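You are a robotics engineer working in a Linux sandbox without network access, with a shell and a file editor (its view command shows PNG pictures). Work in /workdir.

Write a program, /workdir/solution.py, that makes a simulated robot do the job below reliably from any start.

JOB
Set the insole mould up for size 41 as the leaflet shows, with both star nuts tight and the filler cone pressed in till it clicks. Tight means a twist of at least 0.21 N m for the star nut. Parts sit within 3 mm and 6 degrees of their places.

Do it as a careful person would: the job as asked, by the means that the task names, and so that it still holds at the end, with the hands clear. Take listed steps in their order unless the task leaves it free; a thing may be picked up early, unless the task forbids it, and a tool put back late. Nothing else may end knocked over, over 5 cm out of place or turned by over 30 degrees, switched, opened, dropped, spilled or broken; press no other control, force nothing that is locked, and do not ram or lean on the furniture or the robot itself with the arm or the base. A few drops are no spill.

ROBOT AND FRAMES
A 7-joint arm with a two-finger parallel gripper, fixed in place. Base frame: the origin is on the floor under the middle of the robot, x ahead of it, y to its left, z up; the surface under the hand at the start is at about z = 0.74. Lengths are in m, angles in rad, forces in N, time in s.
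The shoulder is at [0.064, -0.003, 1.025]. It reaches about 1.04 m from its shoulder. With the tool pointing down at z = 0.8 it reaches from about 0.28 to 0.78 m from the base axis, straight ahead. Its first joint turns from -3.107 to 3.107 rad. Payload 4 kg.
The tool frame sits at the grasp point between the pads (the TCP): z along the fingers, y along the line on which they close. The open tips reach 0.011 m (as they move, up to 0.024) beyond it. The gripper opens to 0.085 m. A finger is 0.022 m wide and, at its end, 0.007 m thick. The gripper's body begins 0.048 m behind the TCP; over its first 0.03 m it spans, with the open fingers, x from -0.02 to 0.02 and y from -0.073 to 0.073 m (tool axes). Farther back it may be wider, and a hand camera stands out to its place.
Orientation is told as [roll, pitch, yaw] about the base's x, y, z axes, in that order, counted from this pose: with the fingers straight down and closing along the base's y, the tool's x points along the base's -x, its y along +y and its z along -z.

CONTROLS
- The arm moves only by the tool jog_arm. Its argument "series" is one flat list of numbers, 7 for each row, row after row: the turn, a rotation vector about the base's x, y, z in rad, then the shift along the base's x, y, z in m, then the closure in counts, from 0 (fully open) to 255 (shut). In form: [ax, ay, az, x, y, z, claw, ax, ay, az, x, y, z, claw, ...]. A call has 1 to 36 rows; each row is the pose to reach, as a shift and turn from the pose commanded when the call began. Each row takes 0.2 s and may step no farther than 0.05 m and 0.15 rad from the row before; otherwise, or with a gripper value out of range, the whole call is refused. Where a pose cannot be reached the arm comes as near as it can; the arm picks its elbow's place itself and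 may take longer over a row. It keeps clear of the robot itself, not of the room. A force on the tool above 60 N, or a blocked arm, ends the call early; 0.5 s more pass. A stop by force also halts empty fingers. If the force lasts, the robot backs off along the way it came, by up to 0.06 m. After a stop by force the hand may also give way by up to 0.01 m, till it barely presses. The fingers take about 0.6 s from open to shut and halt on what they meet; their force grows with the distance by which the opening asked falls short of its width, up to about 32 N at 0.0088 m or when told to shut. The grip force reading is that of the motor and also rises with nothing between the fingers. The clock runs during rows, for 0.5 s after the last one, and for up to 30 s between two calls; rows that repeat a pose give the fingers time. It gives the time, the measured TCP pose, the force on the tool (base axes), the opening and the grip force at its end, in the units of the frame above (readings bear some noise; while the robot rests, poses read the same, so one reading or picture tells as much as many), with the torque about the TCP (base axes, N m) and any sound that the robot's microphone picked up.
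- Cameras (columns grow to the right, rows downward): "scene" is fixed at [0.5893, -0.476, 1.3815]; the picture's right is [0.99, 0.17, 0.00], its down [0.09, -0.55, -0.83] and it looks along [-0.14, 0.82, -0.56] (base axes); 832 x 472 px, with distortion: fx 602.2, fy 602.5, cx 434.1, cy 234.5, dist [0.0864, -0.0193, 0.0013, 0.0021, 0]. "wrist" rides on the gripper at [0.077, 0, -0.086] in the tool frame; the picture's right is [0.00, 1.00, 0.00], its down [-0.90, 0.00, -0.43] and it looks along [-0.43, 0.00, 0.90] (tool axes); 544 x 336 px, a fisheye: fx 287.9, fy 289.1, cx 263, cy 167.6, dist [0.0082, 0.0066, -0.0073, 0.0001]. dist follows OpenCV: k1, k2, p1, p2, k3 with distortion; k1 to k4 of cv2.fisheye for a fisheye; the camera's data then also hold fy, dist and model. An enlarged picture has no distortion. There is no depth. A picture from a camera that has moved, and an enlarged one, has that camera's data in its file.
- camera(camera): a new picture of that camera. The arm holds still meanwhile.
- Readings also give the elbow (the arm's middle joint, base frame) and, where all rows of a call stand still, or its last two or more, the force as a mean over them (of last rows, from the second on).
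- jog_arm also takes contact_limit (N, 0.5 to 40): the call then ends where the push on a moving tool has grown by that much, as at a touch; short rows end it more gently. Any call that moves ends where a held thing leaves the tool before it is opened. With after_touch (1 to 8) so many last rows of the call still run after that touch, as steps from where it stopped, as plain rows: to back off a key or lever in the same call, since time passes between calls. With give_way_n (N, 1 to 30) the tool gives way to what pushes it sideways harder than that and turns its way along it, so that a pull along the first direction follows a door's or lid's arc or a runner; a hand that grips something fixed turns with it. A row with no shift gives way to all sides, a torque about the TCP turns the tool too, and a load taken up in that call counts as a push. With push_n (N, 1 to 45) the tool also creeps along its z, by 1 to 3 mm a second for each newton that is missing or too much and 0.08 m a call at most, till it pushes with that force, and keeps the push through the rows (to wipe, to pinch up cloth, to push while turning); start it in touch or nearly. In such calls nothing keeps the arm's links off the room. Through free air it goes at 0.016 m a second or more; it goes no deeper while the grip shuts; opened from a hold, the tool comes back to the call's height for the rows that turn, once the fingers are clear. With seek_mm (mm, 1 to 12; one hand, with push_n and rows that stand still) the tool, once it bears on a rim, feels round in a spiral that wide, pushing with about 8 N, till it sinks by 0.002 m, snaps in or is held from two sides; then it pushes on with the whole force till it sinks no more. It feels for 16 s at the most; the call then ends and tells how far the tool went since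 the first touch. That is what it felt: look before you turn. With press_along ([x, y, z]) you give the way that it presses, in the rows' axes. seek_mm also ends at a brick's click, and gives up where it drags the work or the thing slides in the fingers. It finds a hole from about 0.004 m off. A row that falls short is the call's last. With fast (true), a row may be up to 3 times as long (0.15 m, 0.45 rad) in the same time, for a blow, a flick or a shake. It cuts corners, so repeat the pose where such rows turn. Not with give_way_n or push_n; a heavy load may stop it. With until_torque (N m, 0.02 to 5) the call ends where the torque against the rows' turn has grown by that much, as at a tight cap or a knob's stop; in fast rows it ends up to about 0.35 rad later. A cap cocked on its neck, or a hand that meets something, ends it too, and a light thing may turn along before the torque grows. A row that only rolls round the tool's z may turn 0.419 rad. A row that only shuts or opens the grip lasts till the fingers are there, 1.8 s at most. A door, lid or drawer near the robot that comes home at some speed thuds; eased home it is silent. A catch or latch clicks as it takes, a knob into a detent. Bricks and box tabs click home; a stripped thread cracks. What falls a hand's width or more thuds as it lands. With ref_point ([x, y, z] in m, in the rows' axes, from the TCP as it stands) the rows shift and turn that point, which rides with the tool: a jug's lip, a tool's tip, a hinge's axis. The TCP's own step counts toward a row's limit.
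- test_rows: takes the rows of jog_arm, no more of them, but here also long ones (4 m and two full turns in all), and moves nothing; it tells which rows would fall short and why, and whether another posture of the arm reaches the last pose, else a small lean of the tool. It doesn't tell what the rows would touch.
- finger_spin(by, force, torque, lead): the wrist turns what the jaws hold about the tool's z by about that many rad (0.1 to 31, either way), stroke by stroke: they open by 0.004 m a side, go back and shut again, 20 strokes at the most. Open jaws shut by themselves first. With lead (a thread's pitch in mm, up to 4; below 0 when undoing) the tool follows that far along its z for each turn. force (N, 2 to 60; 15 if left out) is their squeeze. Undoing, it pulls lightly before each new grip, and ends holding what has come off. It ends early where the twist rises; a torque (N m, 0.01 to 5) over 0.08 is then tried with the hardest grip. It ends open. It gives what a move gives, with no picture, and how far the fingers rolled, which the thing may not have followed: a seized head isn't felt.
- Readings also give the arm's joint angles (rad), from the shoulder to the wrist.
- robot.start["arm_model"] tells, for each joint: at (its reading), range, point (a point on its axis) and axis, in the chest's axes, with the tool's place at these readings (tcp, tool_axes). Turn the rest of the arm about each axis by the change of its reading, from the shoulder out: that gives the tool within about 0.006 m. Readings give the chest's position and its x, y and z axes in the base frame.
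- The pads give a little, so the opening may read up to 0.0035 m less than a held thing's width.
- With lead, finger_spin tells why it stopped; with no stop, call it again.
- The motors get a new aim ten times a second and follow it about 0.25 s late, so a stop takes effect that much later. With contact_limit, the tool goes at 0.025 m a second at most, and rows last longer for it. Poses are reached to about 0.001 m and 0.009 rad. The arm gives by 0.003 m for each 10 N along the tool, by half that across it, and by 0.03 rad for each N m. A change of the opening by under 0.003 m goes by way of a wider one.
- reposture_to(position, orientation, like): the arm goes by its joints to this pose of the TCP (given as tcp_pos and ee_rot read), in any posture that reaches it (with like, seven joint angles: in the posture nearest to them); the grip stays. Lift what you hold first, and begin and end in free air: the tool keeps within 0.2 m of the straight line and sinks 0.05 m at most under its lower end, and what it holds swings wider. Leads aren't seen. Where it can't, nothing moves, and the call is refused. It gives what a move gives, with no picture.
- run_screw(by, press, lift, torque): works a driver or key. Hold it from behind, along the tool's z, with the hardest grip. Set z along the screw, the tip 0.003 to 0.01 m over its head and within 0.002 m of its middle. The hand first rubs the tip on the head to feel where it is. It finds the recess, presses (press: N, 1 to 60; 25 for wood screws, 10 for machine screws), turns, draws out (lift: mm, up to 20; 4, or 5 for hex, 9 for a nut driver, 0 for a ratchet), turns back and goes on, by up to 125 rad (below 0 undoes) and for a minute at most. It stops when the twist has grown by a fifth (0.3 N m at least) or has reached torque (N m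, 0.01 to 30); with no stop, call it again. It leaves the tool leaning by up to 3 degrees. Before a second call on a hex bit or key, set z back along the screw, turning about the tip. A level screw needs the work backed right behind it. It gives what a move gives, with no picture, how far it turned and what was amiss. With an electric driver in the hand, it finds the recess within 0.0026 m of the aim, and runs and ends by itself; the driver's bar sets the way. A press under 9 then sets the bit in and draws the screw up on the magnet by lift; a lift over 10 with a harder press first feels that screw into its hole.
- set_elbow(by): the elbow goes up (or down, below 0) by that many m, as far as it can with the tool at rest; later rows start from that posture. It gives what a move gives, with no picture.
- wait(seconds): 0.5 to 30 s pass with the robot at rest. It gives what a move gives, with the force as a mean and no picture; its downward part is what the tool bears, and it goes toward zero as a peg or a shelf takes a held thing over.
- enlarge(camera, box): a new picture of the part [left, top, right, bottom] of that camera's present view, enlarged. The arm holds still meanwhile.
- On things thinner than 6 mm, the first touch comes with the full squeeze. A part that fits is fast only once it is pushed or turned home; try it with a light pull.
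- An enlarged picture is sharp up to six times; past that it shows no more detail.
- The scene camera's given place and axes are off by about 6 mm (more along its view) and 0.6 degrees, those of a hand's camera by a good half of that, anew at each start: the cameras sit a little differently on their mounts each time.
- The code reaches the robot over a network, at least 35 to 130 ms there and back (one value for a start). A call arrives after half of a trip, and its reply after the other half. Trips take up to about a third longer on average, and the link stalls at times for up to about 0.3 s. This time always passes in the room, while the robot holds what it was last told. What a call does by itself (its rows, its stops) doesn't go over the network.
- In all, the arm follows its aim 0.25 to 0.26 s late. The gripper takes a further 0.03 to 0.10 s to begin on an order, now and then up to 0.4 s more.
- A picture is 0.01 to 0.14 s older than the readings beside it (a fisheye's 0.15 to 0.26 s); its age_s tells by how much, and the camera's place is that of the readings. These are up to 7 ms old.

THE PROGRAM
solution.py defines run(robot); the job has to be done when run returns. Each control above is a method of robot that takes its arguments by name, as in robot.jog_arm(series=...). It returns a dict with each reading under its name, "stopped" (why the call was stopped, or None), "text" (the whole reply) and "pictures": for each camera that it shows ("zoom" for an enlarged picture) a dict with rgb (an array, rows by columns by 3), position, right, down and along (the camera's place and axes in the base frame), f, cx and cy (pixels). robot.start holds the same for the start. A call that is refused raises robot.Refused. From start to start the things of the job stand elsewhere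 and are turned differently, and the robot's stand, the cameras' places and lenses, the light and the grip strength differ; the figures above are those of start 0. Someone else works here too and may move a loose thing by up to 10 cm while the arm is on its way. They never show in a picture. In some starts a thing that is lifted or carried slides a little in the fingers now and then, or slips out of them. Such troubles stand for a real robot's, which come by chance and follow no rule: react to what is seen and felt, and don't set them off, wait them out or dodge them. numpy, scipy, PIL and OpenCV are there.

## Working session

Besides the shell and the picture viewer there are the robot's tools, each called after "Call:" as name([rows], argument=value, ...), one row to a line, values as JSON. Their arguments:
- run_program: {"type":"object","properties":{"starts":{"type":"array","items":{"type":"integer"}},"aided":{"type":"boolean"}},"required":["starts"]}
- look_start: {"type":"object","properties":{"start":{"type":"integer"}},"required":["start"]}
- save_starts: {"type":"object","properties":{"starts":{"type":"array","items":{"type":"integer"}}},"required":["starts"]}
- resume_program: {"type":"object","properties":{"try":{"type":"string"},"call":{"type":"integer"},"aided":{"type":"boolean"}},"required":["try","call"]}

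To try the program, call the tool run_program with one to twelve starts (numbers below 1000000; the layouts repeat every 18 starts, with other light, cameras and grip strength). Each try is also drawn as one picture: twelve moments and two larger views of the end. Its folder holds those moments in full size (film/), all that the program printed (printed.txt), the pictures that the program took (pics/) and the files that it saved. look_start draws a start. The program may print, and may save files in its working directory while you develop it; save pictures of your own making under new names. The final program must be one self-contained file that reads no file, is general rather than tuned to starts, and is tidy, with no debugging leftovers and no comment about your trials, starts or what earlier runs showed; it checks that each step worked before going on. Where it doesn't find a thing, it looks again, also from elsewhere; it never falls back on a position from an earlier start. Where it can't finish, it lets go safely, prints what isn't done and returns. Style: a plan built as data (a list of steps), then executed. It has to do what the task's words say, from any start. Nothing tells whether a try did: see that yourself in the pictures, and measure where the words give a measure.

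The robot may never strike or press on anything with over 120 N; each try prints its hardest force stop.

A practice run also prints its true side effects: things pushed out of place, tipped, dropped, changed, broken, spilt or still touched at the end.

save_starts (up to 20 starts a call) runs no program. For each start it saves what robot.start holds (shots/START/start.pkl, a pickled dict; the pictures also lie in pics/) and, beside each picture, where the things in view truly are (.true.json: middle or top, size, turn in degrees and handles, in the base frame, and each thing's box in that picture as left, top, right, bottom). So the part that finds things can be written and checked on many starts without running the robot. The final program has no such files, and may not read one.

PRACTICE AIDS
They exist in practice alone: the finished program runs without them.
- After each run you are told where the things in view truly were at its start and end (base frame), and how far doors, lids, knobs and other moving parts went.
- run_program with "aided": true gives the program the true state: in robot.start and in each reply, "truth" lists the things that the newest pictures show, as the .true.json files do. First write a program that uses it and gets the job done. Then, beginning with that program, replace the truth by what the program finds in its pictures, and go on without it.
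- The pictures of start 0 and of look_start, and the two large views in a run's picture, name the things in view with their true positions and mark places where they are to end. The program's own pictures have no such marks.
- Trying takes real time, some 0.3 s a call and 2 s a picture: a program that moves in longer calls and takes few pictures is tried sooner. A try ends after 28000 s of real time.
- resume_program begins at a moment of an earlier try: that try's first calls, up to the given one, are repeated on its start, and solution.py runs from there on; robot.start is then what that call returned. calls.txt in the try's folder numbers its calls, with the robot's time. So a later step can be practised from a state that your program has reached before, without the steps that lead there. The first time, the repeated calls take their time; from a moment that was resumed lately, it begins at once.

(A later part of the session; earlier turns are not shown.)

```bash
cd /workdir; cat src/30_arm.py src/40_camera.py src/50_vision.py
```

```text
# ---------------------------------------------------------------- hand and arm

HAND_DOWN = np.diag([-1.0, 1.0, -1.0])
FULL_OPENING = 85 * MM
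OPENING_BY_COUNTS = ((0, 40, 80, 120, 160, 200, 240, 255),
                     (85.2, 72.5, 58.2, 45.3, 31.5, 18.2, 5.1, 0.0))
SHUT = 255


def counts(opening):
    claw, width = OPENING_BY_COUNTS
    return float(np.interp(-opening / MM, -np.array(width), claw))


def tip_reach(opening):
    """How far the finger tips stand beyond the TCP."""
    return np.sqrt((57.5 * MM) ** 2 - (opening / 2 - 5.5 * MM) ** 2) - 33 * MM


def hand_down(yaw):
    return turn(Z * yaw) @ HAND_DOWN


def loft(low, high, step):
    """Points on the skin of a body between two rectangles (x0, x1, y0, y1, z), given in mm."""
    low, high = np.array(low, float), np.array(high, float)
    points = []
    for share in np.linspace(0, 1, 2 + int(abs(high[4] - low[4]) / step)):
        x0, x1, y0, y1, z = low + (high - low) * share
        xs = np.linspace(x0, x1, 2 + int((x1 - x0) / step))
        ys = np.linspace(y0, y1, 2 + int((y1 - y0) / step))
        points += [(x, y, z) for x in xs for y in ys if share == 0 or x in (x0, x1) or y in (y0, y1)]
    return np.array(points) * MM


@lru_cache(maxsize=None)
def finger_pieces(opening_mm):
    """Convex pieces of the fingers as points in the tool frame, each with the room (mm) that it should keep."""
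    pad, tip = opening_mm / 2, tip_reach(opening_mm * MM) / MM
    knuckle = 62 + 11 * opening_mm / 85
    finger = [(loft((-11, 11, pad, pad + 7, tip), (-11, 11, pad, pad + 7, tip - 38), 6), 0),
              (loft((-7.5, 7.5, pad + 8, pad + 12, tip - 6), (-8, 8, pad + 8, pad + 14, tip - 38), 8), 0),
              (loft((-14, 14, pad, pad + 14, tip - 38), (-18, 18, pad, pad + 30, tip - 48), 9), 2),
              (loft((-18, 18, pad, pad + 31, tip - 52), (-19, 19, 20, knuckle, tip - 92), 12), 3)]
    return finger + [(points * (1, -1, 1), room) for points, room in finger]


@lru_cache(maxsize=None)
def hand_skin(opening_mm):
    """Points on the whole hand in the tool frame, and the room that each should keep."""
    pieces = list(finger_pieces(opening_mm))
    pieces += [(loft((-56, -30, -17, 17, -82), (-56, -30, -17, 17, -122), 14), 8),
               (loft((64, 92, -16, 16, -80), (45, 100, -16, 16, -115), 14), 8),
               (loft((40, 78, -43, 43, -136), (40, 78, -43, 43, -172), 22), 8)]
    ring = outline(*circle(46 * MM), 18 * MM)[0]
    pieces += [(at_height(ring * (0.85 if z > -140 else 1), z * MM), 8) for z in range(-100, -350, -30)]
    return (np.vstack([points for points, _ in pieces]),
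            np.concatenate([np.full(len(points), room * MM) for points, room in pieces]))


class Reach:
    """What the arm can reach with its elbow up."""

    def __init__(self, start):
        model = start["arm_model"]
        points = np.array(model["point"]) + start["chest position"]
        self.shoulder = np.array([points[0, 0], points[0, 1], points[1, 2]])
        self.upper = length(points[3] - points[1])
        self.fore = length(points[5] - points[3])
        self.hand = length(np.array(model["tcp"]) + start["chest position"] - points[5])

    def azimuth(self, point):
        return heading(point - self.shoulder)

    def radius(self, point):
        return length((point - self.shoulder)[:2])

    def spare(self, tool):
        """How much farther the wrist could go out, for one pose or many."""
        wrist = tool[..., :3, 3] - self.hand * tool[..., :3, 2] - self.shoulder
        return self.upper + self.fore - 4 * MM - np.linalg.norm(wrist, axis=-1)

    def drawn_in(self, tool):
        """The pose, moved toward the shoulder if it is not well within reach."""
        return shifted(tool, 1.1 * min(self.spare(tool) - 6 * MM, 0) * level(self.azimuth(tool[:3, 3])))

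    def joints(self, tool):
        """The seven joint angles for a pose within reach."""
        axis = tool[:3, 2]
        wrist = tool[:3, 3] - self.hand * axis - self.shoulder
        span, out = length(wrist), unit(wrist)
        along = min((span ** 2 + self.upper ** 2 - self.fore ** 2) / (2 * span), self.upper)
        elbow = along * out + np.sqrt(self.upper ** 2 - along ** 2) * unit(Z - out[2] * out)
        forearm, left = unit(wrist - elbow), level(heading(wrist) + np.pi / 2)
        hinge = unit(cross(forearm, axis))
        return np.array([heading(wrist), angle_about(Z, elbow, left), 0, angle_between(elbow, forearm),
                         angle_about(left, hinge, -forearm), angle_between(forearm, axis),
                         angle_about(-hinge, tool[:3, 1], -axis)])

    def slack(self, tool):
        """About the angle by which the tightest joint is inside its useful range."""
        spare = 12 * self.spare(tool)
        if spare <= 0:
            return spare
        _, _, _, fold, twist, bend, roll = self.joints(tool)
        return min(spare, 2.4 - fold, 1.7 - abs(twist), 1.98 - bend, bend - 0.3, 2.92 - abs(roll))

    def split(self, tool):
        """A pose as azimuth, radius, height, roll and lean, which blend without passing a joint's end."""
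        azimuth = self.azimuth(tool[:3, 3])
        local = turn(-Z * azimuth) @ tool[:3, :3]
        lean = turn_onto(-Z, local[:, 2])
        roll = heading(-(lean.T @ local)[:, 0]) % (2 * np.pi)
        return np.r_[azimuth, self.radius(tool[:3, 3]), tool[2, 3], roll, rotvec(lean)[:2]]

    def join(self, azimuth, radius, height, roll, lean_side, lean_in):
        position = self.shoulder * (1, 1, 0) + radius * level(azimuth) + height * Z
        return pose(position, turn(Z * azimuth) @ turn([lean_side, lean_in, 0]) @ hand_down(roll))

    def arc(self, start, end, step):
        a, b = self.split(start), self.split(end)
        span = np.abs(b - a)
        travel = length([span[0] * max(a[1], b[1]), span[1], span[2]])
        count = int(1 + max(travel / step, (abs(b[0] - a[0] + b[3] - a[3]) + length(span[4:])) / (3 * step)))
        return [self.join(*(a + (b - a) * k / count)) for k in range(1, count + 1)]


def line(start, end, step):
    shift, swing = end[:3, 3] - start[:3, 3], rotvec(end @ inverse(start))
    count = int(1 + max(length(shift) / step, length(swing) / 0.14))
    return [pose(start[:3, 3] + shift * k / count, turn(swing * k / count) @ start[:3, :3])
            for k in range(1, count + 1)]


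class Arm:
    """The robot's controls, with poses in place of rows."""

    def __init__(self, robot):
        self.robot = robot
        self.claw, self.latch = 0.0, None
        self.note(robot.start)
        self.aim = self.tool

    def note(self, reply):
        self.reply = reply
        self.tool = pose(reply["tcp_pos"], Rotation.from_euler("xyz", reply["ee_rot"]).as_matrix() @ HAND_DOWN)
        self.width = reply["width"]
        heard = re.findall(r"snap|pop", "".join(re.findall(r"heard: .*", reply["text"])))
        self.latch = heard[-1] if heard else self.latch
        return reply

    @property
    def position(self):
        return self.tool[:3, 3]

    def rows(self, rows, **options):
        series = [float(value) for row in rows for value in row]
        return self.note(self.robot.jog_arm(series=series, **options))

    def follow(self, poses, rest=0, **options):
        """Go through the poses; tells whether the arm got to the last one."""
        path = [step for a, b in zip([self.aim, *poses], poses) for step in line(a, b, 48 * MM)] + [poses[-1]] * rest
        while path:
            rows = []
            while path and len(rows) < 36:
                swing = rotvec(path[0] @ inverse(self.aim))
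                if rows and length(swing) > 2.8:
                    break
                last = path.pop(0)
                rows.append([*swing, *(last[:3, 3] - self.aim[:3, 3]), self.claw])
            reply = self.rows(rows, **options)
            if reply["stopped"] or "out of reach" in reply["text"]:
                self.aim = self.tool
                return False
            self.aim = last
        if rest and (length(self.aim[:3, 3] - self.position) > 3 * MM or length(rotvec(self.aim @ inverse(self.tool))) > 0.03):
            self.aim = self.tool
        return True

    def straight(self, target, step=20 * MM, rest=0, **options):
        return self.follow(line(self.aim, target, step), rest, **options)

    def shift(self, offset, step=20 * MM, rest=0, **options):
        return self.straight(shifted(self.aim, offset), step, rest, **options)

    def settle(self, target, point=(0, 0, 0)):
        """Correct the aim until a point that rides with the tool is where the target pose puts it."""
        for _ in range(4):
            miss, swing = carry(target, point) - carry(self.tool, point), rotvec(target @ inverse(self.tool))
            if length(miss) < 0.6 * MM and length(swing) < 0.012:
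                break
            turned = pose(self.aim[:3, 3], turn(swing) @ self.aim[:3, :3])
            self.follow([shifted(turned, carry(self.aim, point) + miss - carry(turned, point))], rest=2)
        self.aim = target

    def reposture(self, target, joints):
        orientation = Rotation.from_matrix(target[:3, :3] @ HAND_DOWN).as_euler("xyz")
        self.note(self.robot.reposture_to(position=target[:3, 3].tolist(), orientation=orientation.tolist(),
                                          like=joints.tolist()))
        self.wait()
        self.aim = self.tool

    def grip(self, claw):
        self.claw = claw
        self.rows([[0] * 6 + [claw]])

    def open_to(self, opening):
        if abs(counts(opening) - self.claw) > 1:
            self.grip(counts(opening))

    def wait(self, seconds=0.5):
        return self.note(self.robot.wait(seconds=seconds))


# ---------------------------------------------------------------- pictures

def camera_frame(picture):
    u, _, vt = np.linalg.svd(np.c_[picture["right"], picture["down"], picture["along"]])
    return pose(picture["position"], u @ vt)


class Mount:
    """How the camera truly sits, relative to where it is said to sit, and how it renders grey."""

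    def __init__(self):
        self.offsets = np.zeros(6)
        self.grey = np.zeros(3, np.float32)

    @property
    def error(self):
        return pose(self.offsets[:3], turn(self.offsets[3:]))

    def balance(self, views):
        """Take the colour cast and the exposure from the green bench top."""
        tones = np.vstack([view.raw_tones[::3, ::3].reshape(-1, 3) for view in views])
        tones = tones[(tones[:, 0] + tones[:, 1] < -0.2) & (tones[:, 0] < 0)]
        if len(tones) < 500:
            raise Setback("the bench is not in sight")
        bench = np.median(tones, axis=0)
        bench = np.median(tones[np.linalg.norm(tones[:, :2] - bench[:2], axis=1) < 0.08], axis=0)
        self.grey = np.float32(bench - (*BENCH_CAST, 0))


class View:
    """A picture with its camera's geometry."""

    def __init__(self, picture, mount, tool=None, opening=FULL_OPENING):
        self.rgb = np.asarray(picture["rgb"])
        self.stated = camera_frame(picture)
        self.mount, self.tool, self.opening = mount, tool, opening
        self.focal = np.array([picture["f"], picture.get("fy", picture["f"])])
        self.centre = np.array([picture["cx"], picture["cy"]])
        self.model = picture.get("model")
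        self.dist = np.array(picture.get("dist", np.zeros(5)), float)
        self.size = np.array(self.rgb.shape[1::-1])

    @property
    def frame(self):
        return self.stated @ self.mount.error

    @property
    def eye(self):
        return self.frame[:3, 3]

    def pixels(self, local):
        """Pixels of points given in the camera's own frame."""
        xy, z, k = local[..., :2], local[..., 2:], self.dist
        if self.model == "fisheye":
            radius = np.linalg.norm(xy, axis=-1, keepdims=True) + 1e-12
            angle = np.minimum(np.arctan2(radius, z), 1.4)
            xy = xy / radius * angle * (1 + np.polyval(np.r_[k[3::-1], 0], angle ** 2))
        else:
            xy = np.clip(xy / np.maximum(z, 1e-3), -2.5, 2.5)
            if self.model:
                square = np.minimum((xy ** 2).sum(-1, keepdims=True), 2)
                xy = xy * (1 + k[0] * square + k[1] * square ** 2)
        return self.centre + self.focal * xy

    def project(self, points):
        return self.pixels(carry(inverse(self.frame), points))

    def rays(self, pixels):
        goal = (np.asarray(pixels, float) - self.centre) / self.focal
        guess = goal.copy()
        for _ in range(6):
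            if self.model == "fisheye":
                angle = np.linalg.norm(guess, axis=-1, keepdims=True)
                local = np.concatenate([unit(guess) * np.sin(angle), np.cos(angle)], -1)
            else:
                local = np.concatenate([guess, np.ones_like(guess[..., :1])], -1)
            guess = guess + goal - (self.pixels(local) - self.centre) / self.focal
        return unit(local) @ self.frame[:3, :3].T

    def on_level(self, pixels, z):
        rays = self.rays(pixels)
        return self.eye + rays * (z - self.eye[2]) / np.minimum(rays[..., 2:], -1e-3)

    def scale(self, point):
        """Pixels for each metre at that point."""
        return self.focal[0] / length(point - self.eye)

    def inside(self, pixels, border=0):
        return ((pixels >= border) & (pixels <= self.size - 1 - border)).all(-1)

    def sample(self, image, pixels):
        pixels = np.asarray(pixels, np.float32)
        grid = pixels if pixels.ndim == 3 else pixels.reshape(-1, 1, 2)
        values = cv2.remap(image, grid, None, cv2.INTER_LINEAR)
        return values.reshape(pixels.shape[:-1] + image.shape[2:])

    @cached_property
    def raw_tones(self):
        """Redness, blueness and brightness on a log scale, so that shade leaves the first two alone."""
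        red, green, blue = np.log(cv2.GaussianBlur(np.float32(self.rgb), (0, 0), 0.6) + 10).transpose(2, 0, 1)
        return np.dstack([red - green, blue - green, (red + green + blue) / 3])

    def tones(self, blur=0.0):
        tones = self.raw_tones - self.mount.grey
        return cv2.GaussianBlur(tones, (0, 0), blur) if blur > 0.4 else tones

    def cover(self, clouds, margin):
        """A mask of what lies behind each of these convex clouds of points."""
        mask = np.zeros(self.rgb.shape[:2], np.uint8)
        for cloud in clouds:
            cloud = cloud[(cloud - self.eye) @ self.frame[:3, 2] > 5 * MM]
            if len(cloud) > 2:
                hull = cv2.convexHull(np.int32(np.round(self.project(cloud))))
                cv2.fillConvexPoly(mask, hull, 1)
                cv2.polylines(mask, [hull], True, 1, 1 + int(2 * margin * self.focal[0]))
        return mask

    def open_area(self, things=(), margin=0.02):
        """A mask of the pixels that neither the fingers nor these things hide."""
        fingers = [carry(self.tool, points) for points, _ in finger_pieces(round(self.opening / MM))]
        return np.float32(1 - self.cover(fingers + [thing.skin for thing in things], margin))


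class HandCamera:
    def __init__(self, robot, arm):
        self.robot, self.arm, self.mount = robot, arm, Mount()
        self.lens = View(robot.start["pictures"]["wrist"], self.mount)
        self.offset = inverse(arm.tool) @ self.lens.stated

    def view(self, picture):
        view = View(picture, self.mount, self.arm.tool, self.arm.width)
        view.stated = self.arm.tool @ self.offset
        return view

    def whole(self):
        return self.view(self.robot.camera(camera="wrist")["pictures"]["wrist"])

    def close_up(self, point, radius):
        """An enlarged picture of what lies within that radius of a point."""
        self.lens.stated = self.arm.tool @ self.offset
        half = max(round(radius * self.lens.scale(point)), 46)
        if 2 * half >= self.lens.size.min():
            return self.whole()
        middle = np.clip(np.round(self.lens.project(point)), half, self.lens.size - half)
        box = [int(side) for side in (*(middle - half), *(middle + half))]
        return self.view(self.robot.enlarge(camera="wrist", box=box)["pictures"]["zoom"])


class Chart:
    """Views laid flat on one level of the room."""

    def __init__(self, views, centre, half, cell, hiding=(), margin=0.02):
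        self.cell, self.middle = cell, round(half / cell)
        steps = np.arange(-self.middle, self.middle + 1) * cell
        self.points = centre + np.stack(np.broadcast_arrays(steps[:, None], steps[None], 0.0), -1)
        self.layers = []
        for view in views:
            pixels = view.project(self.points)
            steep = ramp(unit(view.eye - self.points)[..., 2], 0.4, 0.9) ** 2
            weight = view.sample(view.open_area(hiding, margin), pixels) * view.inside(pixels, 1) * steep
            self.layers.append((view.sample(view.tones(0.4 * cell * view.scale(centre)), pixels), np.float32(weight)))

    @cached_property
    def weight(self):
        return sum(weight for _, weight in self.layers)

    @cached_property
    def work_top(self):
        """How much each cell looks like the bench, a board or the mould."""
        return np.maximum(self.share(lambda tones: np.maximum.reduce([test(tones) for test in (BENCH_GREEN, WOOD, PALE)])), 0)

    def share(self, colour):
        """How much each cell is of that colour: from -1 to 1, and 0 where nothing was seen."""
        return np.float32(sum((2 * colour(tones) - 1) * weight for tones, weight in self.layers) / (self.weight + 0.02))

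    def sweep(self, maps, offsets, weights, half):
        """The weighted sum of each map at its offset, for every cell within half of the middle."""
        span = round(half / self.cell)
        total = np.zeros((2 * span + 1,) * 2, np.float32)
        corners = np.clip(np.int32(np.round(offsets[:, :2] / self.cell)) + self.middle - span, 0, 2 * (self.middle - span))
        for image, (i, j), weight in zip(maps, corners, np.float32(weights)):
            total += weight * image[i:i + len(total), j:j + len(total)]
        return total

    def peaks(self, scores, apart):
        """Score, place and index of each of a sweep's summits, the highest first."""
        summits = np.argwhere((scores > 0) & (scores >= ndimage.maximum_filter(scores, 1 + 2 * round(apart / self.cell))))
        found = [(float(scores[i, j]), self.place(scores, (i, j)), (i, j)) for i, j in summits]
        return sorted(found, key=lambda peak: -peak[0])

    def place(self, scores, index):
        i, j = np.array(index) + self.middle - len(scores) // 2
        return self.points[i, j]


# ---------------------------------------------------------------- fitting shapes to pictures

TONE_WEIGHTS = np.float32([1, 1, 0.6])
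RESTING = np.array([20 * MM, 20 * MM, 0, 0, 0, 15 * DEG])
MOUNT_PLAY = np.array([3 * MM, 3 * MM, 6 * MM, 0.4 * DEG, 0.4 * DEG, 0.4 * DEG])


def edge_search(view, area, points, across, roles, reach):
    """For each model edge: how far across it the picture's edge lies, and how plain that is (0 to 1)."""
    pixels = view.project(points)
    step = view.project(points + across * reach / 10) - pixels
    stride = np.linalg.norm(step, axis=1) + 1e-6
    softness = max(1.0, 1.6 * view.focal[0] / 1700)
    line_pixels = pixels[:, None] + np.arange(-12, 13)[:, None] * step[:, None]
    profile = view.sample(view.tones(max(0.8 * np.median(stride), 0.6 * softness)), line_pixels)
    change = (profile[:, 4:] - profile[:, :-4]) * np.maximum(1, 0.9 * softness / stride)[:, None, None]
    contrast = np.linalg.norm(change * TONE_WEIGHTS, axis=2)
    contrast *= np.select([roles[:, None] == DARK_INSIDE, roles[:, None] == LIGHT_INSIDE],
                          [change[..., 2] > 0, change[..., 2] < 0.02], 1)
    inner = contrast[:, 1:-1]
    peaks = (inner >= contrast[:, :-2]) & (inner > contrast[:, 2:])
    best = (peaks * np.sqrt(inner) * np.exp(-(np.arange(-9, 10) / 12) ** 2)).argmax(1)
    rows = np.arange(len(points))
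    before, top, after = (contrast[rows, best + k] for k in range(3))
    offset = (best - 9 + np.clip(0.5 * (after - before) / (2 * top - before - after + 1e-6), -1, 1)) * reach / 10
    usable = view.sample(area, line_pixels[:, [6, 18]]).min(1) > 0.5
    return offset, ramp(top, 0.02, 0.1) * peaks[rows, best], usable


def fit(kind, frame, views, play, reaches, axes=np.eye(3), hiding=(), floor=0.0, ground=None, slop=0.3 * MM,
        calibrate=False):
    """Move a shape, within its play along and about the axes, onto its edges in the views.

    Gives the pose and the share of the edges that is found there.
    """
    mount = views[0].mount
    areas = [view.open_area(hiding, 0.008) for view in views]
    play = np.r_[play, MOUNT_PLAY * calibrate] + 1e-9
    state = np.r_[np.zeros(6), mount.offsets]
    moved = frame
    for reach in (*reaches, None):
        slopes, gaps, weights, support = [], [], [], []
        for view, area in zip(views, areas):
            points, across, roles = kind.edges(moved, view.eye)
            grain = max(slop, 0.6 / view.scale(moved[:3, 3]))
            span = max(reach or 0, 4 * grain)
            offset, plain, usable = edge_search(view, area, points, across, roles, span)
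            usable &= ground.shows(points, view.eye) if ground else points[:, 2] > floor
            support.extend((plain * ramp(abs(offset), 2.5 * grain, 1.2 * grain))[usable])
            camera = view.frame[:3, :3]
            slope = np.c_[across @ axes, np.cross(points - moved[:3, 3], across) @ axes,
                          -across @ camera, -np.cross(points - view.eye, across) @ camera]
            slopes.append(slope[usable] / (span / 4))
            gaps.append(offset[usable] / (span / 4))
            weights.append(plain[usable])
        if reach is None:
            return moved, float(sum(support) / max(len(support), 20))
        slope, gap, weight = np.vstack(slopes) * play, np.concatenate(gaps), np.concatenate(weights)
        known = np.where(play > 1e-8, state / play, 0)
        change = np.zeros(12)
        for width in (4, 2, 1, 1):
            trust = 0.3 * weight / (1 + ((gap - slope @ change) / width) ** 2) ** 2
            change = np.linalg.solve((slope.T * trust) @ slope + np.eye(12), slope.T @ (trust * gap) - known)
        state = state + change * play
        moved = pose(frame[:3, 3] + axes @ state[:3], turn(axes @ state[3:6]) @ frame[:3, :3])
        if calibrate:
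            mount.offsets = state[6:]


def colour_match(kind, frame, view):
    """How well the shape's border parts its colour from the surroundings, from 0 to 1."""
    if kind.colour is None or kind is PLATE:
        return 1.0
    points, across, roles = kind.edges(frame, view.eye)
    points, across, tones = points[roles == BORDER], across[roles == BORDER], view.tones()
    inner, outer = (kind.colour(view.sample(tones, view.project(points + across * gap))) for gap in (-2 * MM, 2 * MM))
    return float(np.clip(inner.mean() - 0.7 * outer.mean(), 0, 1))


def sign_match(kind, frame, view):
    """How well the part's lettering or holes show where this pose puts them, from 0 to 1."""
    if kind.sign is None:
        return 1.0
    tone, spots, size, depth = kind.sign
    spots = np.array(spots) * MM
    if unit(view.eye - frame[:3, 3]) @ frame[:3, 2] < 0.5:
        return 0.4
    ring = at_height(outline(*circle(size * MM))[0], 0)
    tones = view.tones(0.15 * size * MM * view.scale(frame[:3, 3]))[..., tone].copy()
    middles, rings = view.project(carry(frame, spots)), view.project(carry(frame, spots[:, None] + ring))
    dips = np.median(view.sample(tones, rings), axis=1) - view.sample(tones, middles)
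    return float(np.mean(np.where(view.sample(view.open_area(), middles) > 0.5, ramp(dips, 0, depth), 0.2)))


def right_way_round(kind, frame, views, former):
    """Of the poses with the same outline, the one that the lettering or holes speak for, or else the former one."""
    if kind.sign is None:
        return frame
    flips = (0 * Z, Z) if kind is PLATE else (0 * Z, Z, X, Y)
    frames = [frame @ pose(rotation=turn(np.pi * axis)) for axis in flips]
    return max(frames, key=lambda frame: sum(sign_match(kind, frame, view) for view in views)
               + 0.01 * frame[:3, 2] @ former[:3, 2])


def stances(kind, place, floor):
    """The poses in which a part can rest on a level, at that place."""
    for down, period in kind.rests:
        for yaw in np.arange(0, period * DEG or 1e-3, min(10 * DEG, 5 * MM / kind.radius)):
            rotation = turn(Z * yaw) @ turn_onto(down, -Z)
            yield pose((*place[:2], floor + kind.height(rotation)), rotation)


def search_shape(kind, view, frames, half):
    """Try each pose within half of its place; gives the two that match best for each way of lying."""
    centre = frames[0][:3, 3]
    chart = Chart([view], centre, half + 1.2 * kind.radius + 6 * MM, max(0.7 * MM, 1 / view.scale(centre)))
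    tones, weight = chart.layers[0]
    seen = cv2.erode(np.float32(weight > 0), np.ones((7, 7)))
    slopes = [ndimage.gaussian_filter(tones * TONE_WEIGHTS, (1, 1, 0), order=order) for order in ((1, 0, 0), (0, 1, 0))]
    edge_maps = []
    for angle in np.arange(8) * np.pi / 8:
        along, aside = (np.linalg.norm(slopes[0] * np.cos(a) + slopes[1] * np.sin(a), axis=2) for a in (angle, angle + np.pi / 2))
        edge_maps.append(seen * np.maximum(along - aside, 0) / (along + 0.025))
    colour_map = chart.share(kind.colour) / 2 if kind.colour else None
    results = {}
    for frame in frames:
        points, across, roles = kind.edges(frame, view.eye)
        flat = view.eye + (points - view.eye) * (centre[2] - view.eye[2]) / (points[:, 2:] - view.eye[2]) - frame[:3, 3] * (1, 1, 0)
        sectors = np.int32(np.round(np.arctan2(across[:, 1], across[:, 0]) * 8 / np.pi)) % 8
        scores = chart.sweep([edge_maps[k] for k in sectors], flat, np.full(len(flat), 1 / (len(flat) + 12)), half)
        if kind.colour:
            rim, out = flat[roles == BORDER][::2], across[roles == BORDER][::2] * 2 * MM
            signs = np.repeat([1, -1], len(rim)) / len(rim)
            scores += 0.6 * chart.sweep(itertools.repeat(colour_map), np.vstack([rim - out, rim + out]), signs, half)
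        place = chart.place(scores, np.unravel_index(scores.argmax(), scores.shape))
        results.setdefault(tuple(frame[2].round(3)), []).append((scores.max(), pose((*place[:2], frame[2, 3]), frame[:3, :3])))
    return [frame for found in results.values() for _, frame in sorted(found, key=lambda result: -result[0])[:2]]
```

```bash
cd /workdir; cat src/60_bench.py src/70_world.py src/75_pilot.py
```

```text
# ---------------------------------------------------------------- finding things on the bench

BENCH_MIDDLE = np.array([0.42, 0.4, 0.0])


def border_test(shape, z, gap, colour):
    """Samples (colour, z, points, weights) that tell a patch of a colour from its surroundings; sizes in mm."""
    points, normals = outline(*shape, step=np.ptp(shape[0], axis=0).sum() / 16)
    signs = np.repeat([1, -1], len(points)) / len(points)
    return colour, z, np.vstack([points - gap * normals, points + gap * normals]), signs


def leaflet_test():
    tests = [(PALE, 0, [(x, y) for y in (10, -14) for x in range(-190, 191, 38)], np.repeat([1, -1], 11) / 22)]
    for z in (30, 90):
        tests.append((PALE, z, [(x, z / np.tan(62 * DEG)) for x in (-200, -100, 0, 100, 200, -225, 225)],
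                      np.array([2, 1, 1, 1, 2, -3, -3]) / 24))
    return tests


PATTERNS = {
    LEAFLET: leaflet_test(),
    MOULD: [border_test(rectangle(310, 144, 8), MOULD_TOP, 8, PALE),
            (DARK_GREY, CAVITY_FLOOR, [HEEL_AT, ARCH_AT, PLUG_AT, BALL_AT, TOE_AT], np.full(5, 0.1))],
    PARTS_BOARD: [border_test(rectangle(190, 290, 8), 15, 8, WOOD)],
    LID_BOARD: [border_test(rectangle(240, 310, 8), 7, 8, not_green)],
    PLATE: [border_test(rectangle(66, 22, 3), 55, 7, BLACK)],
}


def search_pattern(kind, views, hiding, keep=3):
    """Level poses at which a large thing's pattern of colours shows, the likeliest first."""
    cell = 3 * MM if kind is PLATE else 5 * MM
    charts = {z: Chart(views, BENCH_MIDDLE + Z * (BENCH_Z + z * MM), 0.62 if kind is PLATE else 0.74, cell, hiding)
              for _, z, _, _ in PATTERNS[kind]}
    tests = [(charts[z], charts[z].share(colour), at_height(np.array(points) * MM, 0), weights)
             for colour, z, points, weights in PATTERNS[kind]]
    yaws = np.arange(0, 360, 3) * DEG if kind in (LEAFLET, MOULD) else np.arange(0, 180, 6 if kind is PLATE else 3) * DEG
    best, best_yaw = -np.inf, 0
    for yaw in yaws:
        scores = sum(chart.sweep(itertools.repeat(image), points @ turn(Z * yaw).T, weights, 0.52)
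                     for chart, image, points, weights in tests)
        best, best_yaw = np.maximum(scores, best), np.where(scores > best, yaw, best_yaw)
    return [flat_pose(*place[:2], BENCH_Z, best_yaw[index]) for _, place, index in tests[0][0].peaks(best, 40 * MM)[:keep]]


def find_fixture(kind, views, hiding=()):
    """The large thing of that kind, fitted to the views; None if it does not show."""
    stance = LEAFLET_STANCE if kind is LEAFLET else np.eye(4)
    results = []
    for rank, frame in enumerate(search_pattern(kind, views, hiding)):
        for flip in (0, np.pi)[:1 if kind is LEAFLET else 2]:
            start = frame @ flat_pose(0, 0, 0, flip) @ stance
            found, support = fit(kind, start, views, RESTING, np.array([14, 10, 6, 4]) * MM, hiding=hiding, slop=2 * MM)
            results.append((support * 0.85 ** rank, found))
    quality, frame = max(results, key=lambda result: result[0], default=(0, None))
    return Thing(kind, frame) if quality > 0.4 else None


def colour_spots(kind, chart):
    """Places where a patch of a small part's colour and size lies on the work top, the likeliest first."""
    reach = round((kind.radius + 14 * MM) / chart.cell)
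    distance = np.hypot(*np.mgrid[-reach:reach + 1, -reach:reach + 1]) * chart.cell
    disc, ring = (np.float32(mask / mask.sum()) for mask in
                  (distance < 0.5 * kind.radius, (distance > kind.radius + 5 * MM) & (distance < reach * chart.cell)))
    patch = np.where(chart.weight > 0.05, (chart.share(kind.colour or STEEL) + 1) / 2, 0)
    scores = (cv2.filter2D(patch, -1, disc) - cv2.filter2D(patch, -1, ring)) * (0.3 + 0.7 * ramp(cv2.filter2D(chart.work_top, -1, ring), 0.2, 0.7))
    return [(score, place) for score, place, _ in chart.peaks(scores, 22 * MM) if score > 0.15]




# ---------------------------------------------------------------- what stands where

NEAR, AROUND, WIDE = 2, 9, 30  # mm of room to the sides


class Relief:
    """A map of how high the things on the bench stand, with a wall where the work space ends."""
    CORNER, CELLS = np.array([-0.4, -0.5]), 1600

    def __init__(self, things, shoulder):
        self.heights = np.full((self.CELLS, self.CELLS), BENCH_Z + 0.16, np.float32)
        cv2.circle(self.heights, self.cells(shoulder).tolist(), 900, BENCH_Z, -1)
        for thing in things:
            cells = self.cells(thing.skin)
            (left, top), (right, bottom) = cells.min(0), cells.max(0) + 1
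            patch = np.zeros((bottom - top, right - left), np.float32)
            for height, polygon in self.layers(thing):
                cv2.fillPoly(patch, [polygon - cells.min(0)], float(height))
            self.heights[top:bottom, left:right] = np.maximum(self.heights[top:bottom, left:right], patch)
        self.grown = {0: self.heights}

    def cells(self, points):
        return np.clip(np.int32(np.round((points[..., :2] - self.CORNER) / MM)), 0, self.CELLS - 1)

    def layers(self, thing):
        """Heights and outlines that draw the thing, each over the ones before."""
        layers = []
        for solid in thing.kind.solids:
            skin = carry(thing.frame, solid.skin)
            levels = np.linspace(skin[:, 2].min(), skin[:, 2].max(), 2 + int(np.ptp(skin[:, 2]) / (8 * MM)))
            layers += [(high, cv2.convexHull(self.cells(skin[skin[:, 2] >= low]))) for low, high in zip(levels, levels[1:])]
        yield from sorted(layers, key=lambda layer: layer[0])
        if thing.kind.hollow:
            yield BENCH_Z + CAVITY_FLOOR * MM, self.cells(carry(thing.frame, thing.kind.hollow.rings[1]))
        for shape, floor in thing.kind.holes:
            rim = carry(thing.frame, at_height(outline(*shape, step=2)[0], floor) * MM)
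            yield rim[:, 2].mean(), self.cells(rim)

    def under(self, points, room=0):
        """The height of the highest thing within that room (mm) of each point; of the lowest, if it is below 0."""
        if room not in self.grown:
            shape = cv2.getStructuringElement(cv2.MORPH_RECT if room == WIDE else cv2.MORPH_ELLIPSE, (2 * abs(room) + 1,) * 2)
            self.grown[room] = (cv2.dilate if room > 0 else cv2.erode)(self.heights, shape)
        cells = self.cells(points)
        return self.grown[room][cells[..., 1], cells[..., 0]]

    def gap(self, points, room):
        return points[..., 2] - self.under(points, room)

    def shows(self, points, eye):
        """Which of the points the eye sees over the things."""
        rays = points[:, None] + unit(eye - points)[:, None] * np.arange(0, 60, 3)[:, None] * MM
        return self.gap(rays, 0).min(1) > -MM

    def clears(self, tool, opening, least):
        """Whether the hand keeps clear of everything in that pose, its tips by that much at least."""
        points, room = hand_skin(round(opening / MM))
        points = carry(tool, points)
        gaps = np.where(room > 5 * MM, self.gap(points, AROUND), self.gap(points, NEAR))
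        return bool((gaps > np.maximum(room, least)).all())

    def levels(self, centre, half):
        """The heights of the surfaces round a place on which a part could lie."""
        (left, top), (right, bottom) = self.cells(centre[:2] - half), self.cells(centre[:2] + half)
        heights, areas = np.unique(np.round(self.heights[top:bottom, left:right], 3), return_counts=True)
        return [float(height) for height in heights[(areas > 80) & (heights < BENCH_Z + 45 * MM)]] or [BENCH_Z]


class Bench:
    """All that is known to be on the bench."""

    def __init__(self, shoulder):
        self.shoulder, self.things, self.chart = shoulder, [], None

    def all(self, *kinds):
        return [thing for thing in self.things if thing.kind in kinds]

    @property
    def mould(self):
        return self.all(MOULD)[0]

    @property
    def seated(self):
        return [thing for thing in self.things if thing.seat is not None]

    @property
    def loose(self):
        return [thing for thing in self.things if thing.seat is None and thing.kind not in FIXTURES]

    def move_mould(self, frame):
        self.mould.frame = frame
        for thing in self.seated:
            thing.frame = frame @ thing.seat

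    def relief(self, without=None):
        return Relief([thing for thing in self.things if thing is not without], self.shoulder)

    def ground(self, without=None):
        """The relief of the large things alone, on which the small ones may lie."""
        plates = [plate for plate in self.all(PLATE) if plate is not without and (plate.seen or plate.seat is not None)]
        return Relief(self.all(*FIXTURES) + plates, self.shoulder)

    def free_spot(self, part):
        """A place on the bare bench with room for the hand: in easy reach, away from the edge and near the part."""
        points, green = self.chart.points, ndimage.binary_opening(self.chart.share(BENCH_GREEN) > 0.3, iterations=2)
        top = cv2.fillConvexPoly(np.zeros(green.shape, np.uint8), cv2.convexHull(cv2.findNonZero(np.uint8(green))), 1)
        away, radius = (np.linalg.norm((points - point)[..., :2], axis=2) for point in (part.position, self.shoulder))
        bare = (green | (away < 25 * MM)) & (self.relief(part).under(points) < BENCH_Z + MM)
        room, inland = (ndimage.distance_transform_edt(area) * self.chart.cell for area in (bare, top))
        merit = (6 * np.minimum(room, 75 * MM) + 2 * np.minimum(inland, 0.14)
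                 - 2 * np.maximum(abs(radius - 0.52) - 0.08, 0) - 0.15 * away)
        return points[np.unravel_index(merit.argmax(), merit.shape)] * (1, 1, 0) + BENCH_Z * Z


# ---------------------------------------------------------------- planning a grip

PAD_HALF = 11 * MM
PITCHES = np.array([-52, -45, -37, -30, -25, -20, -15, -10, -5, 0, 5, 10, 15, 20, 25, 30, 37, 45, 52]) * DEG
DEPTHS = np.array([2.7, 4, 5, 6, 7, 8.5, 10, 12, 15, 19, 24]) * MM
SLIDES = np.array([0, -5, 5, -8, 8]) * MM
GAP_TO_LEAVE = 6 * MM
ROOMY, CRAMPED = (13 * MM, 1.4 * MM), (7 * MM, 0.0)  # how much wider the fingers open, and the room under their tips
BACK_OFF = 35 * MM
MOST_LEAN = 60 * DEG


@dataclass
class Move:
    """How to take a part from where it lies to a goal."""
    cost: float
    width: float
    opening: float
    grip: np.ndarray  # the part's pose in the tool frame
    goal: np.ndarray


def backed(tool, distance=BACK_OFF):
    return tool @ pose(-distance * Z)


def contact_patch(solid, across):
    """The width between pads that close along a line, and points midway between where they meet the solid."""
    along = solid.skin @ across
    first = X if abs(across[2]) > 0.5 else cross(across, Z)
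    basis = np.array([first, cross(first, across)])
    side = min((solid.skin[along < along.min() + 0.1 * MM], solid.skin[along > along.max() - 0.1 * MM]), key=len) @ basis.T
    steps = [np.linspace(low, high, 1 + round((high - low) / MM)) for low, high in zip(side.min(0), side.max(0))]
    points = np.array(list(itertools.product(*steps))) @ basis + across * (along.min() + along.max()) / 2
    return np.ptp(along), points[solid.distance(points) < 0.3 * MM]


def grips(part):
    """Ways to take hold of the part as it lies, each as a cost, a width and the tool's pose."""
    down = -part.frame[2, :3]
    for across in part.kind.grips:
        if abs(across @ down) > 0.5:
            continue
        width, patch = contact_patch(part.kind.solids[0], across)
        middle = patch.mean(0)
        straight = Z * np.sign(down[2]) if abs(down[2]) > 0.9 else unit(down - (down @ across) * across)
        for pitch, slide in itertools.product(PITCHES, SLIDES):
            axis = turn(across * pitch) @ straight
            side = cross(across, axis)
            sideways, deep = (patch - middle) @ side - slide, (patch - middle) @ axis
            for depth in DEPTHS[DEPTHS < np.ptp(deep) + 7 * MM]:
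                tip = deep.min() + depth
                bites = np.minimum(tip - deep, PAD_HALF - abs(sideways))
                covered = patch[bites >= 0]
                if bites.max() < 2.5 * MM or length(np.ptp(covered, axis=0)) < 3.5 * MM:
                    continue
                cost = 3 * MM / bites.max() + 3 * MM / length(np.ptp(covered, axis=0)) + abs(slide) / (60 * MM) - depth
                position = middle + slide * side + (tip - tip_reach(width)) * axis
                for way in (1, -1):
                    yield cost, width, part.frame @ pose(position, np.c_[way * side, way * across, axis])


def rough_grips(part):
    """Like grips, but from straight above and along any line, so that the part may turn as the fingers shut."""
    for rotation in map(hand_down, np.arange(0, 360, 10) * DEG):
        local = (part.skin - part.position) @ rotation
        low, high = local.min(0), local.max(0)
        width = high[1] - low[1]
        for slide, depth in itertools.product(np.arange(-16, 17, 2) * MM, DEPTHS[DEPTHS < high[2] - low[2]]):
            covered = min(high[0], slide + PAD_HALF) - max(low[0], slide - PAD_HALF)
            if covered > 4 * MM and width < 60 * MM:
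                position = part.position + rotation @ (slide, low[1] + width / 2, low[2] + depth - tip_reach(width))
                yield 5 * MM / covered + 5 * MM / depth + (abs(slide) + width) / (40 * MM), width, pose(position, rotation)


def tip_corners(widths, gap):
    """For each width, the corners of the space that the finger tips sweep as they open by the gap."""
    corners = [(np.full_like(widths, x), way * (widths / 2 + out), tip_reach(widths))
               for x in (-PAD_HALF, PAD_HALF) for out in (0, gap / 2 + 7 * MM) for way in (1, -1)]
    return np.array(corners).transpose(2, 0, 1)


def plan_move(part, options, goals, rise, room, relief, reach, tool):
    """The best of the grips that works where the part lies and at one of the goals (cost, pose), or None.

    At the goal the hand must also reach that much higher.
    """
    options, (gap_to_take, least) = list(options), room
    if not options or not goals:
        return None
    costs, widths, picks = (np.array(column) for column in zip(*options))

    def rate(motion, gap):
        tools = motion @ picks
        lean, spare = np.arccos(np.clip(-tools[:, 2, 2], -1, 1)), reach.spare(tools)
        points = tip_corners(widths, gap) @ tools[:, :3, :3].transpose(0, 2, 1) + tools[:, None, :3, 3]
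        possible = (lean < MOST_LEAN) & (spare > 0) & (relief.gap(points, NEAR).min(1) > least)
        cost = 0.5 * (lean / (40 * DEG)) ** 2 + 0.2 * ramp(spare, 25 * MM, 0) + 0.1 * (relief.gap(points, AROUND).min(1) < 0)
        return np.where(possible, cost, np.inf)

    def workable(tool, width, gap, rise):
        return (min(reach.slack(tool), reach.slack(shifted(tool, rise * Z)), reach.slack(backed(tool, 15 * MM))) > 0
                and all(relief.clears(*hand, least) for hand in ((tool, width), (tool, width + gap), (backed(tool), width + gap))))

    @lru_cache(maxsize=None)
    def can_take(index):
        fingers = carry(inverse(part.frame) @ backed(picks[index], -2 * MM), hand_skin(round(widths[index] / MM) + 4)[0])
        return workable(picks[index], widths[index], gap_to_take, 15 * MM) and part.kind.distance(fingers).min() > 0

    costs = costs + rate(np.eye(4), gap_to_take) - 0.01 * picks[:, :3, 0] @ tool[:3, 0]
    for miss in part.misses:
        costs += 0.3 * ramp((picks[:, :3, :3] * miss).sum((1, 2)), 2.6, 3)
    costs, widths, picks = (array[np.isfinite(costs)] for array in (costs, widths, picks))
    if not len(costs):
        return None
    motions = [goal @ inverse(part.frame) for _, goal in goals]
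    totals = np.array([costs + cost + rate(motion, GAP_TO_LEAVE) - 0.01 * motion[0, 0]
                       for (cost, _), motion in zip(goals, motions)])
    for flat in np.argsort(totals, axis=None)[:np.isfinite(totals).sum()]:
        choice, index = np.unravel_index(flat, totals.shape)
        if can_take(index) and workable(motions[choice] @ picks[index], widths[index], GAP_TO_LEAVE, rise):
            return Move(totals[choice, index], widths[index], widths[index] + gap_to_take,
                        inverse(picks[index]) @ part.frame, goals[choice][1])
    return None


def stagings(part, spot, inward):
    """Poses (with costs) in which to put a part down at a spot, the cheaper the nearer they leave it to upright."""
    kind, down = part.kind, -part.frame[2, :3]
    if kind.two_sided and down[2] > 0:
        rests = [rest * (1, 1, -1) for rest, _ in kind.rests]
    else:
        rests = [rest for rest, _ in kind.rests]
    upright, goals = rests[0], []
    for rest in rests:
        if rest is not upright and not kind.grips[0][2] and kind.period < 60:
            rest = turn(Z * heading(down)) @ rest
        tilt = angle_between(rest, upright)
        if tilt > angle_between(down, upright) + 0.3 or (rest is upright and not kind.steady):
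            continue
        for lean in {0, kind.steady / 2, kind.steady} if rest is upright and angle_between(down, rest) > 1 else {0}:
            held_down = turn(unit(cross(rest, down)) * lean) @ rest
            rotation = turn_onto(part.frame[:3, :3] @ held_down, -Z) @ part.frame[:3, :3]
            for yaw in np.arange(0, 360, 30) * DEG:
                turned = turn(Z * yaw) @ rotation
                facing = np.sin(tilt) * (1 - turned @ -upright @ inward) * (not kind.two_sided)
                goals.append((2 * tilt + lean + 0.4 * facing, pose(spot + kind.height(turned) * Z, turned)))
    return goals


def shunts(part, spot):
    """Poses (with costs) in which to put a part down at a spot, lying as it does now."""
    rotations = [turn(Z * yaw * DEG) @ part.frame[:3, :3] for yaw in range(0, 360, 30)]
    return [(0, pose(spot + part.kind.height(rotation) * Z, rotation)) for rotation in rotations]


# ---------------------------------------------------------------- getting about

SIGHT = unit(np.array([-0.25, 0, 1]))  # from the camera to what it looks at, in the tool's axes
HEADROOM = 15 * MM


class Pilot:
    """Takes the hand, and what it holds, over the things on the bench."""

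    def __init__(self, arm, reach, bench, camera):
        self.arm, self.reach, self.bench, self.camera = arm, reach, bench, camera
        self.held, self.move = None, None

    def check_hold(self):
        """Make sure that the part is still between the fingers."""
        if self.held is None:
            return
        part, part.frame = self.held, self.arm.tool @ self.move.grip
        if self.arm.width < self.move.width / 2:
            self.held, part.seen = None, False
            part.frame = shifted(part.frame, Z * (self.bench.ground(part).under(part.position) + 10 * MM - part.position[2]))
            raise Setback(f"the {part.kind.name} left the fingers")

    def expect(self, arrived, trouble):
        self.check_hold()
        if not arrived:
            raise Setback(trouble)

    def feel_to(self, target, rest=2):
        arrived = self.arm.straight(target, 10 * MM, rest, contact_limit=6)
        self.expect(arrived or length(self.arm.position - target[:3, 3]) < 1.5 * MM, "the hand met something on its way")

    def travel(self, target, descend=True):
        """Up, across and, by feel, down to the target."""
        arm, relief = self.arm, self.bench.relief(self.held)
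        points = hand_skin(round(arm.width / MM))[0]
        if self.held:
            points = np.vstack([points, carry(self.move.grip, self.held.kind.skin)])
        path = [arm.aim] + self.reach.arc(arm.aim, target, (30 if self.held else 42) * MM)
        cruise = HEADROOM + max(step[2, 3] - relief.gap(carry(step, points), WIDE).min() for step in path)
        path = [self.reach.drawn_in(shifted(step, max(cruise - step[2, 3], 0) * Z)) for step in path]
        arrived = arm.follow(line(arm.aim, path[0], 20 * MM) + path[1:], rest=2)
        self.expect(arrived, "the arm was stopped on its way")
        if descend and length(path[-1][:3, 3] - target[:3, 3]) > MM / 10:
            self.feel_to(target)

    def go_and_look(self, point, distance, rolls=range(30, 331, 30)):
        """Bring the camera to that distance from a point, at the handiest of these rolls (degrees)."""
        relief, azimuth, now = self.bench.relief(), self.reach.azimuth(point), self.reach.split(self.arm.aim)[3]
        skin, options = hand_skin(round(self.arm.width / MM))[0], []
        for roll, lean in itertools.product(np.array(rolls) * DEG, np.array([0, 12, 24, 36]) * DEG):
            rotation = self.reach.join(azimuth, 0, 0, roll, 0, -lean)[:3, :3]
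            tool = pose(point - rotation @ (distance * SIGHT + self.camera.offset[:3, 3]), rotation)
            if self.reach.slack(tool) > 0.1 and relief.gap(carry(tool, skin), WIDE).min() > HEADROOM:
                options.append((lean + 0.1 * abs(roll - now) + 0.05 * abs(roll - np.pi), tool))
        if options:
            self.travel(min(options, key=lambda option: option[0])[1])
        return bool(options)
```

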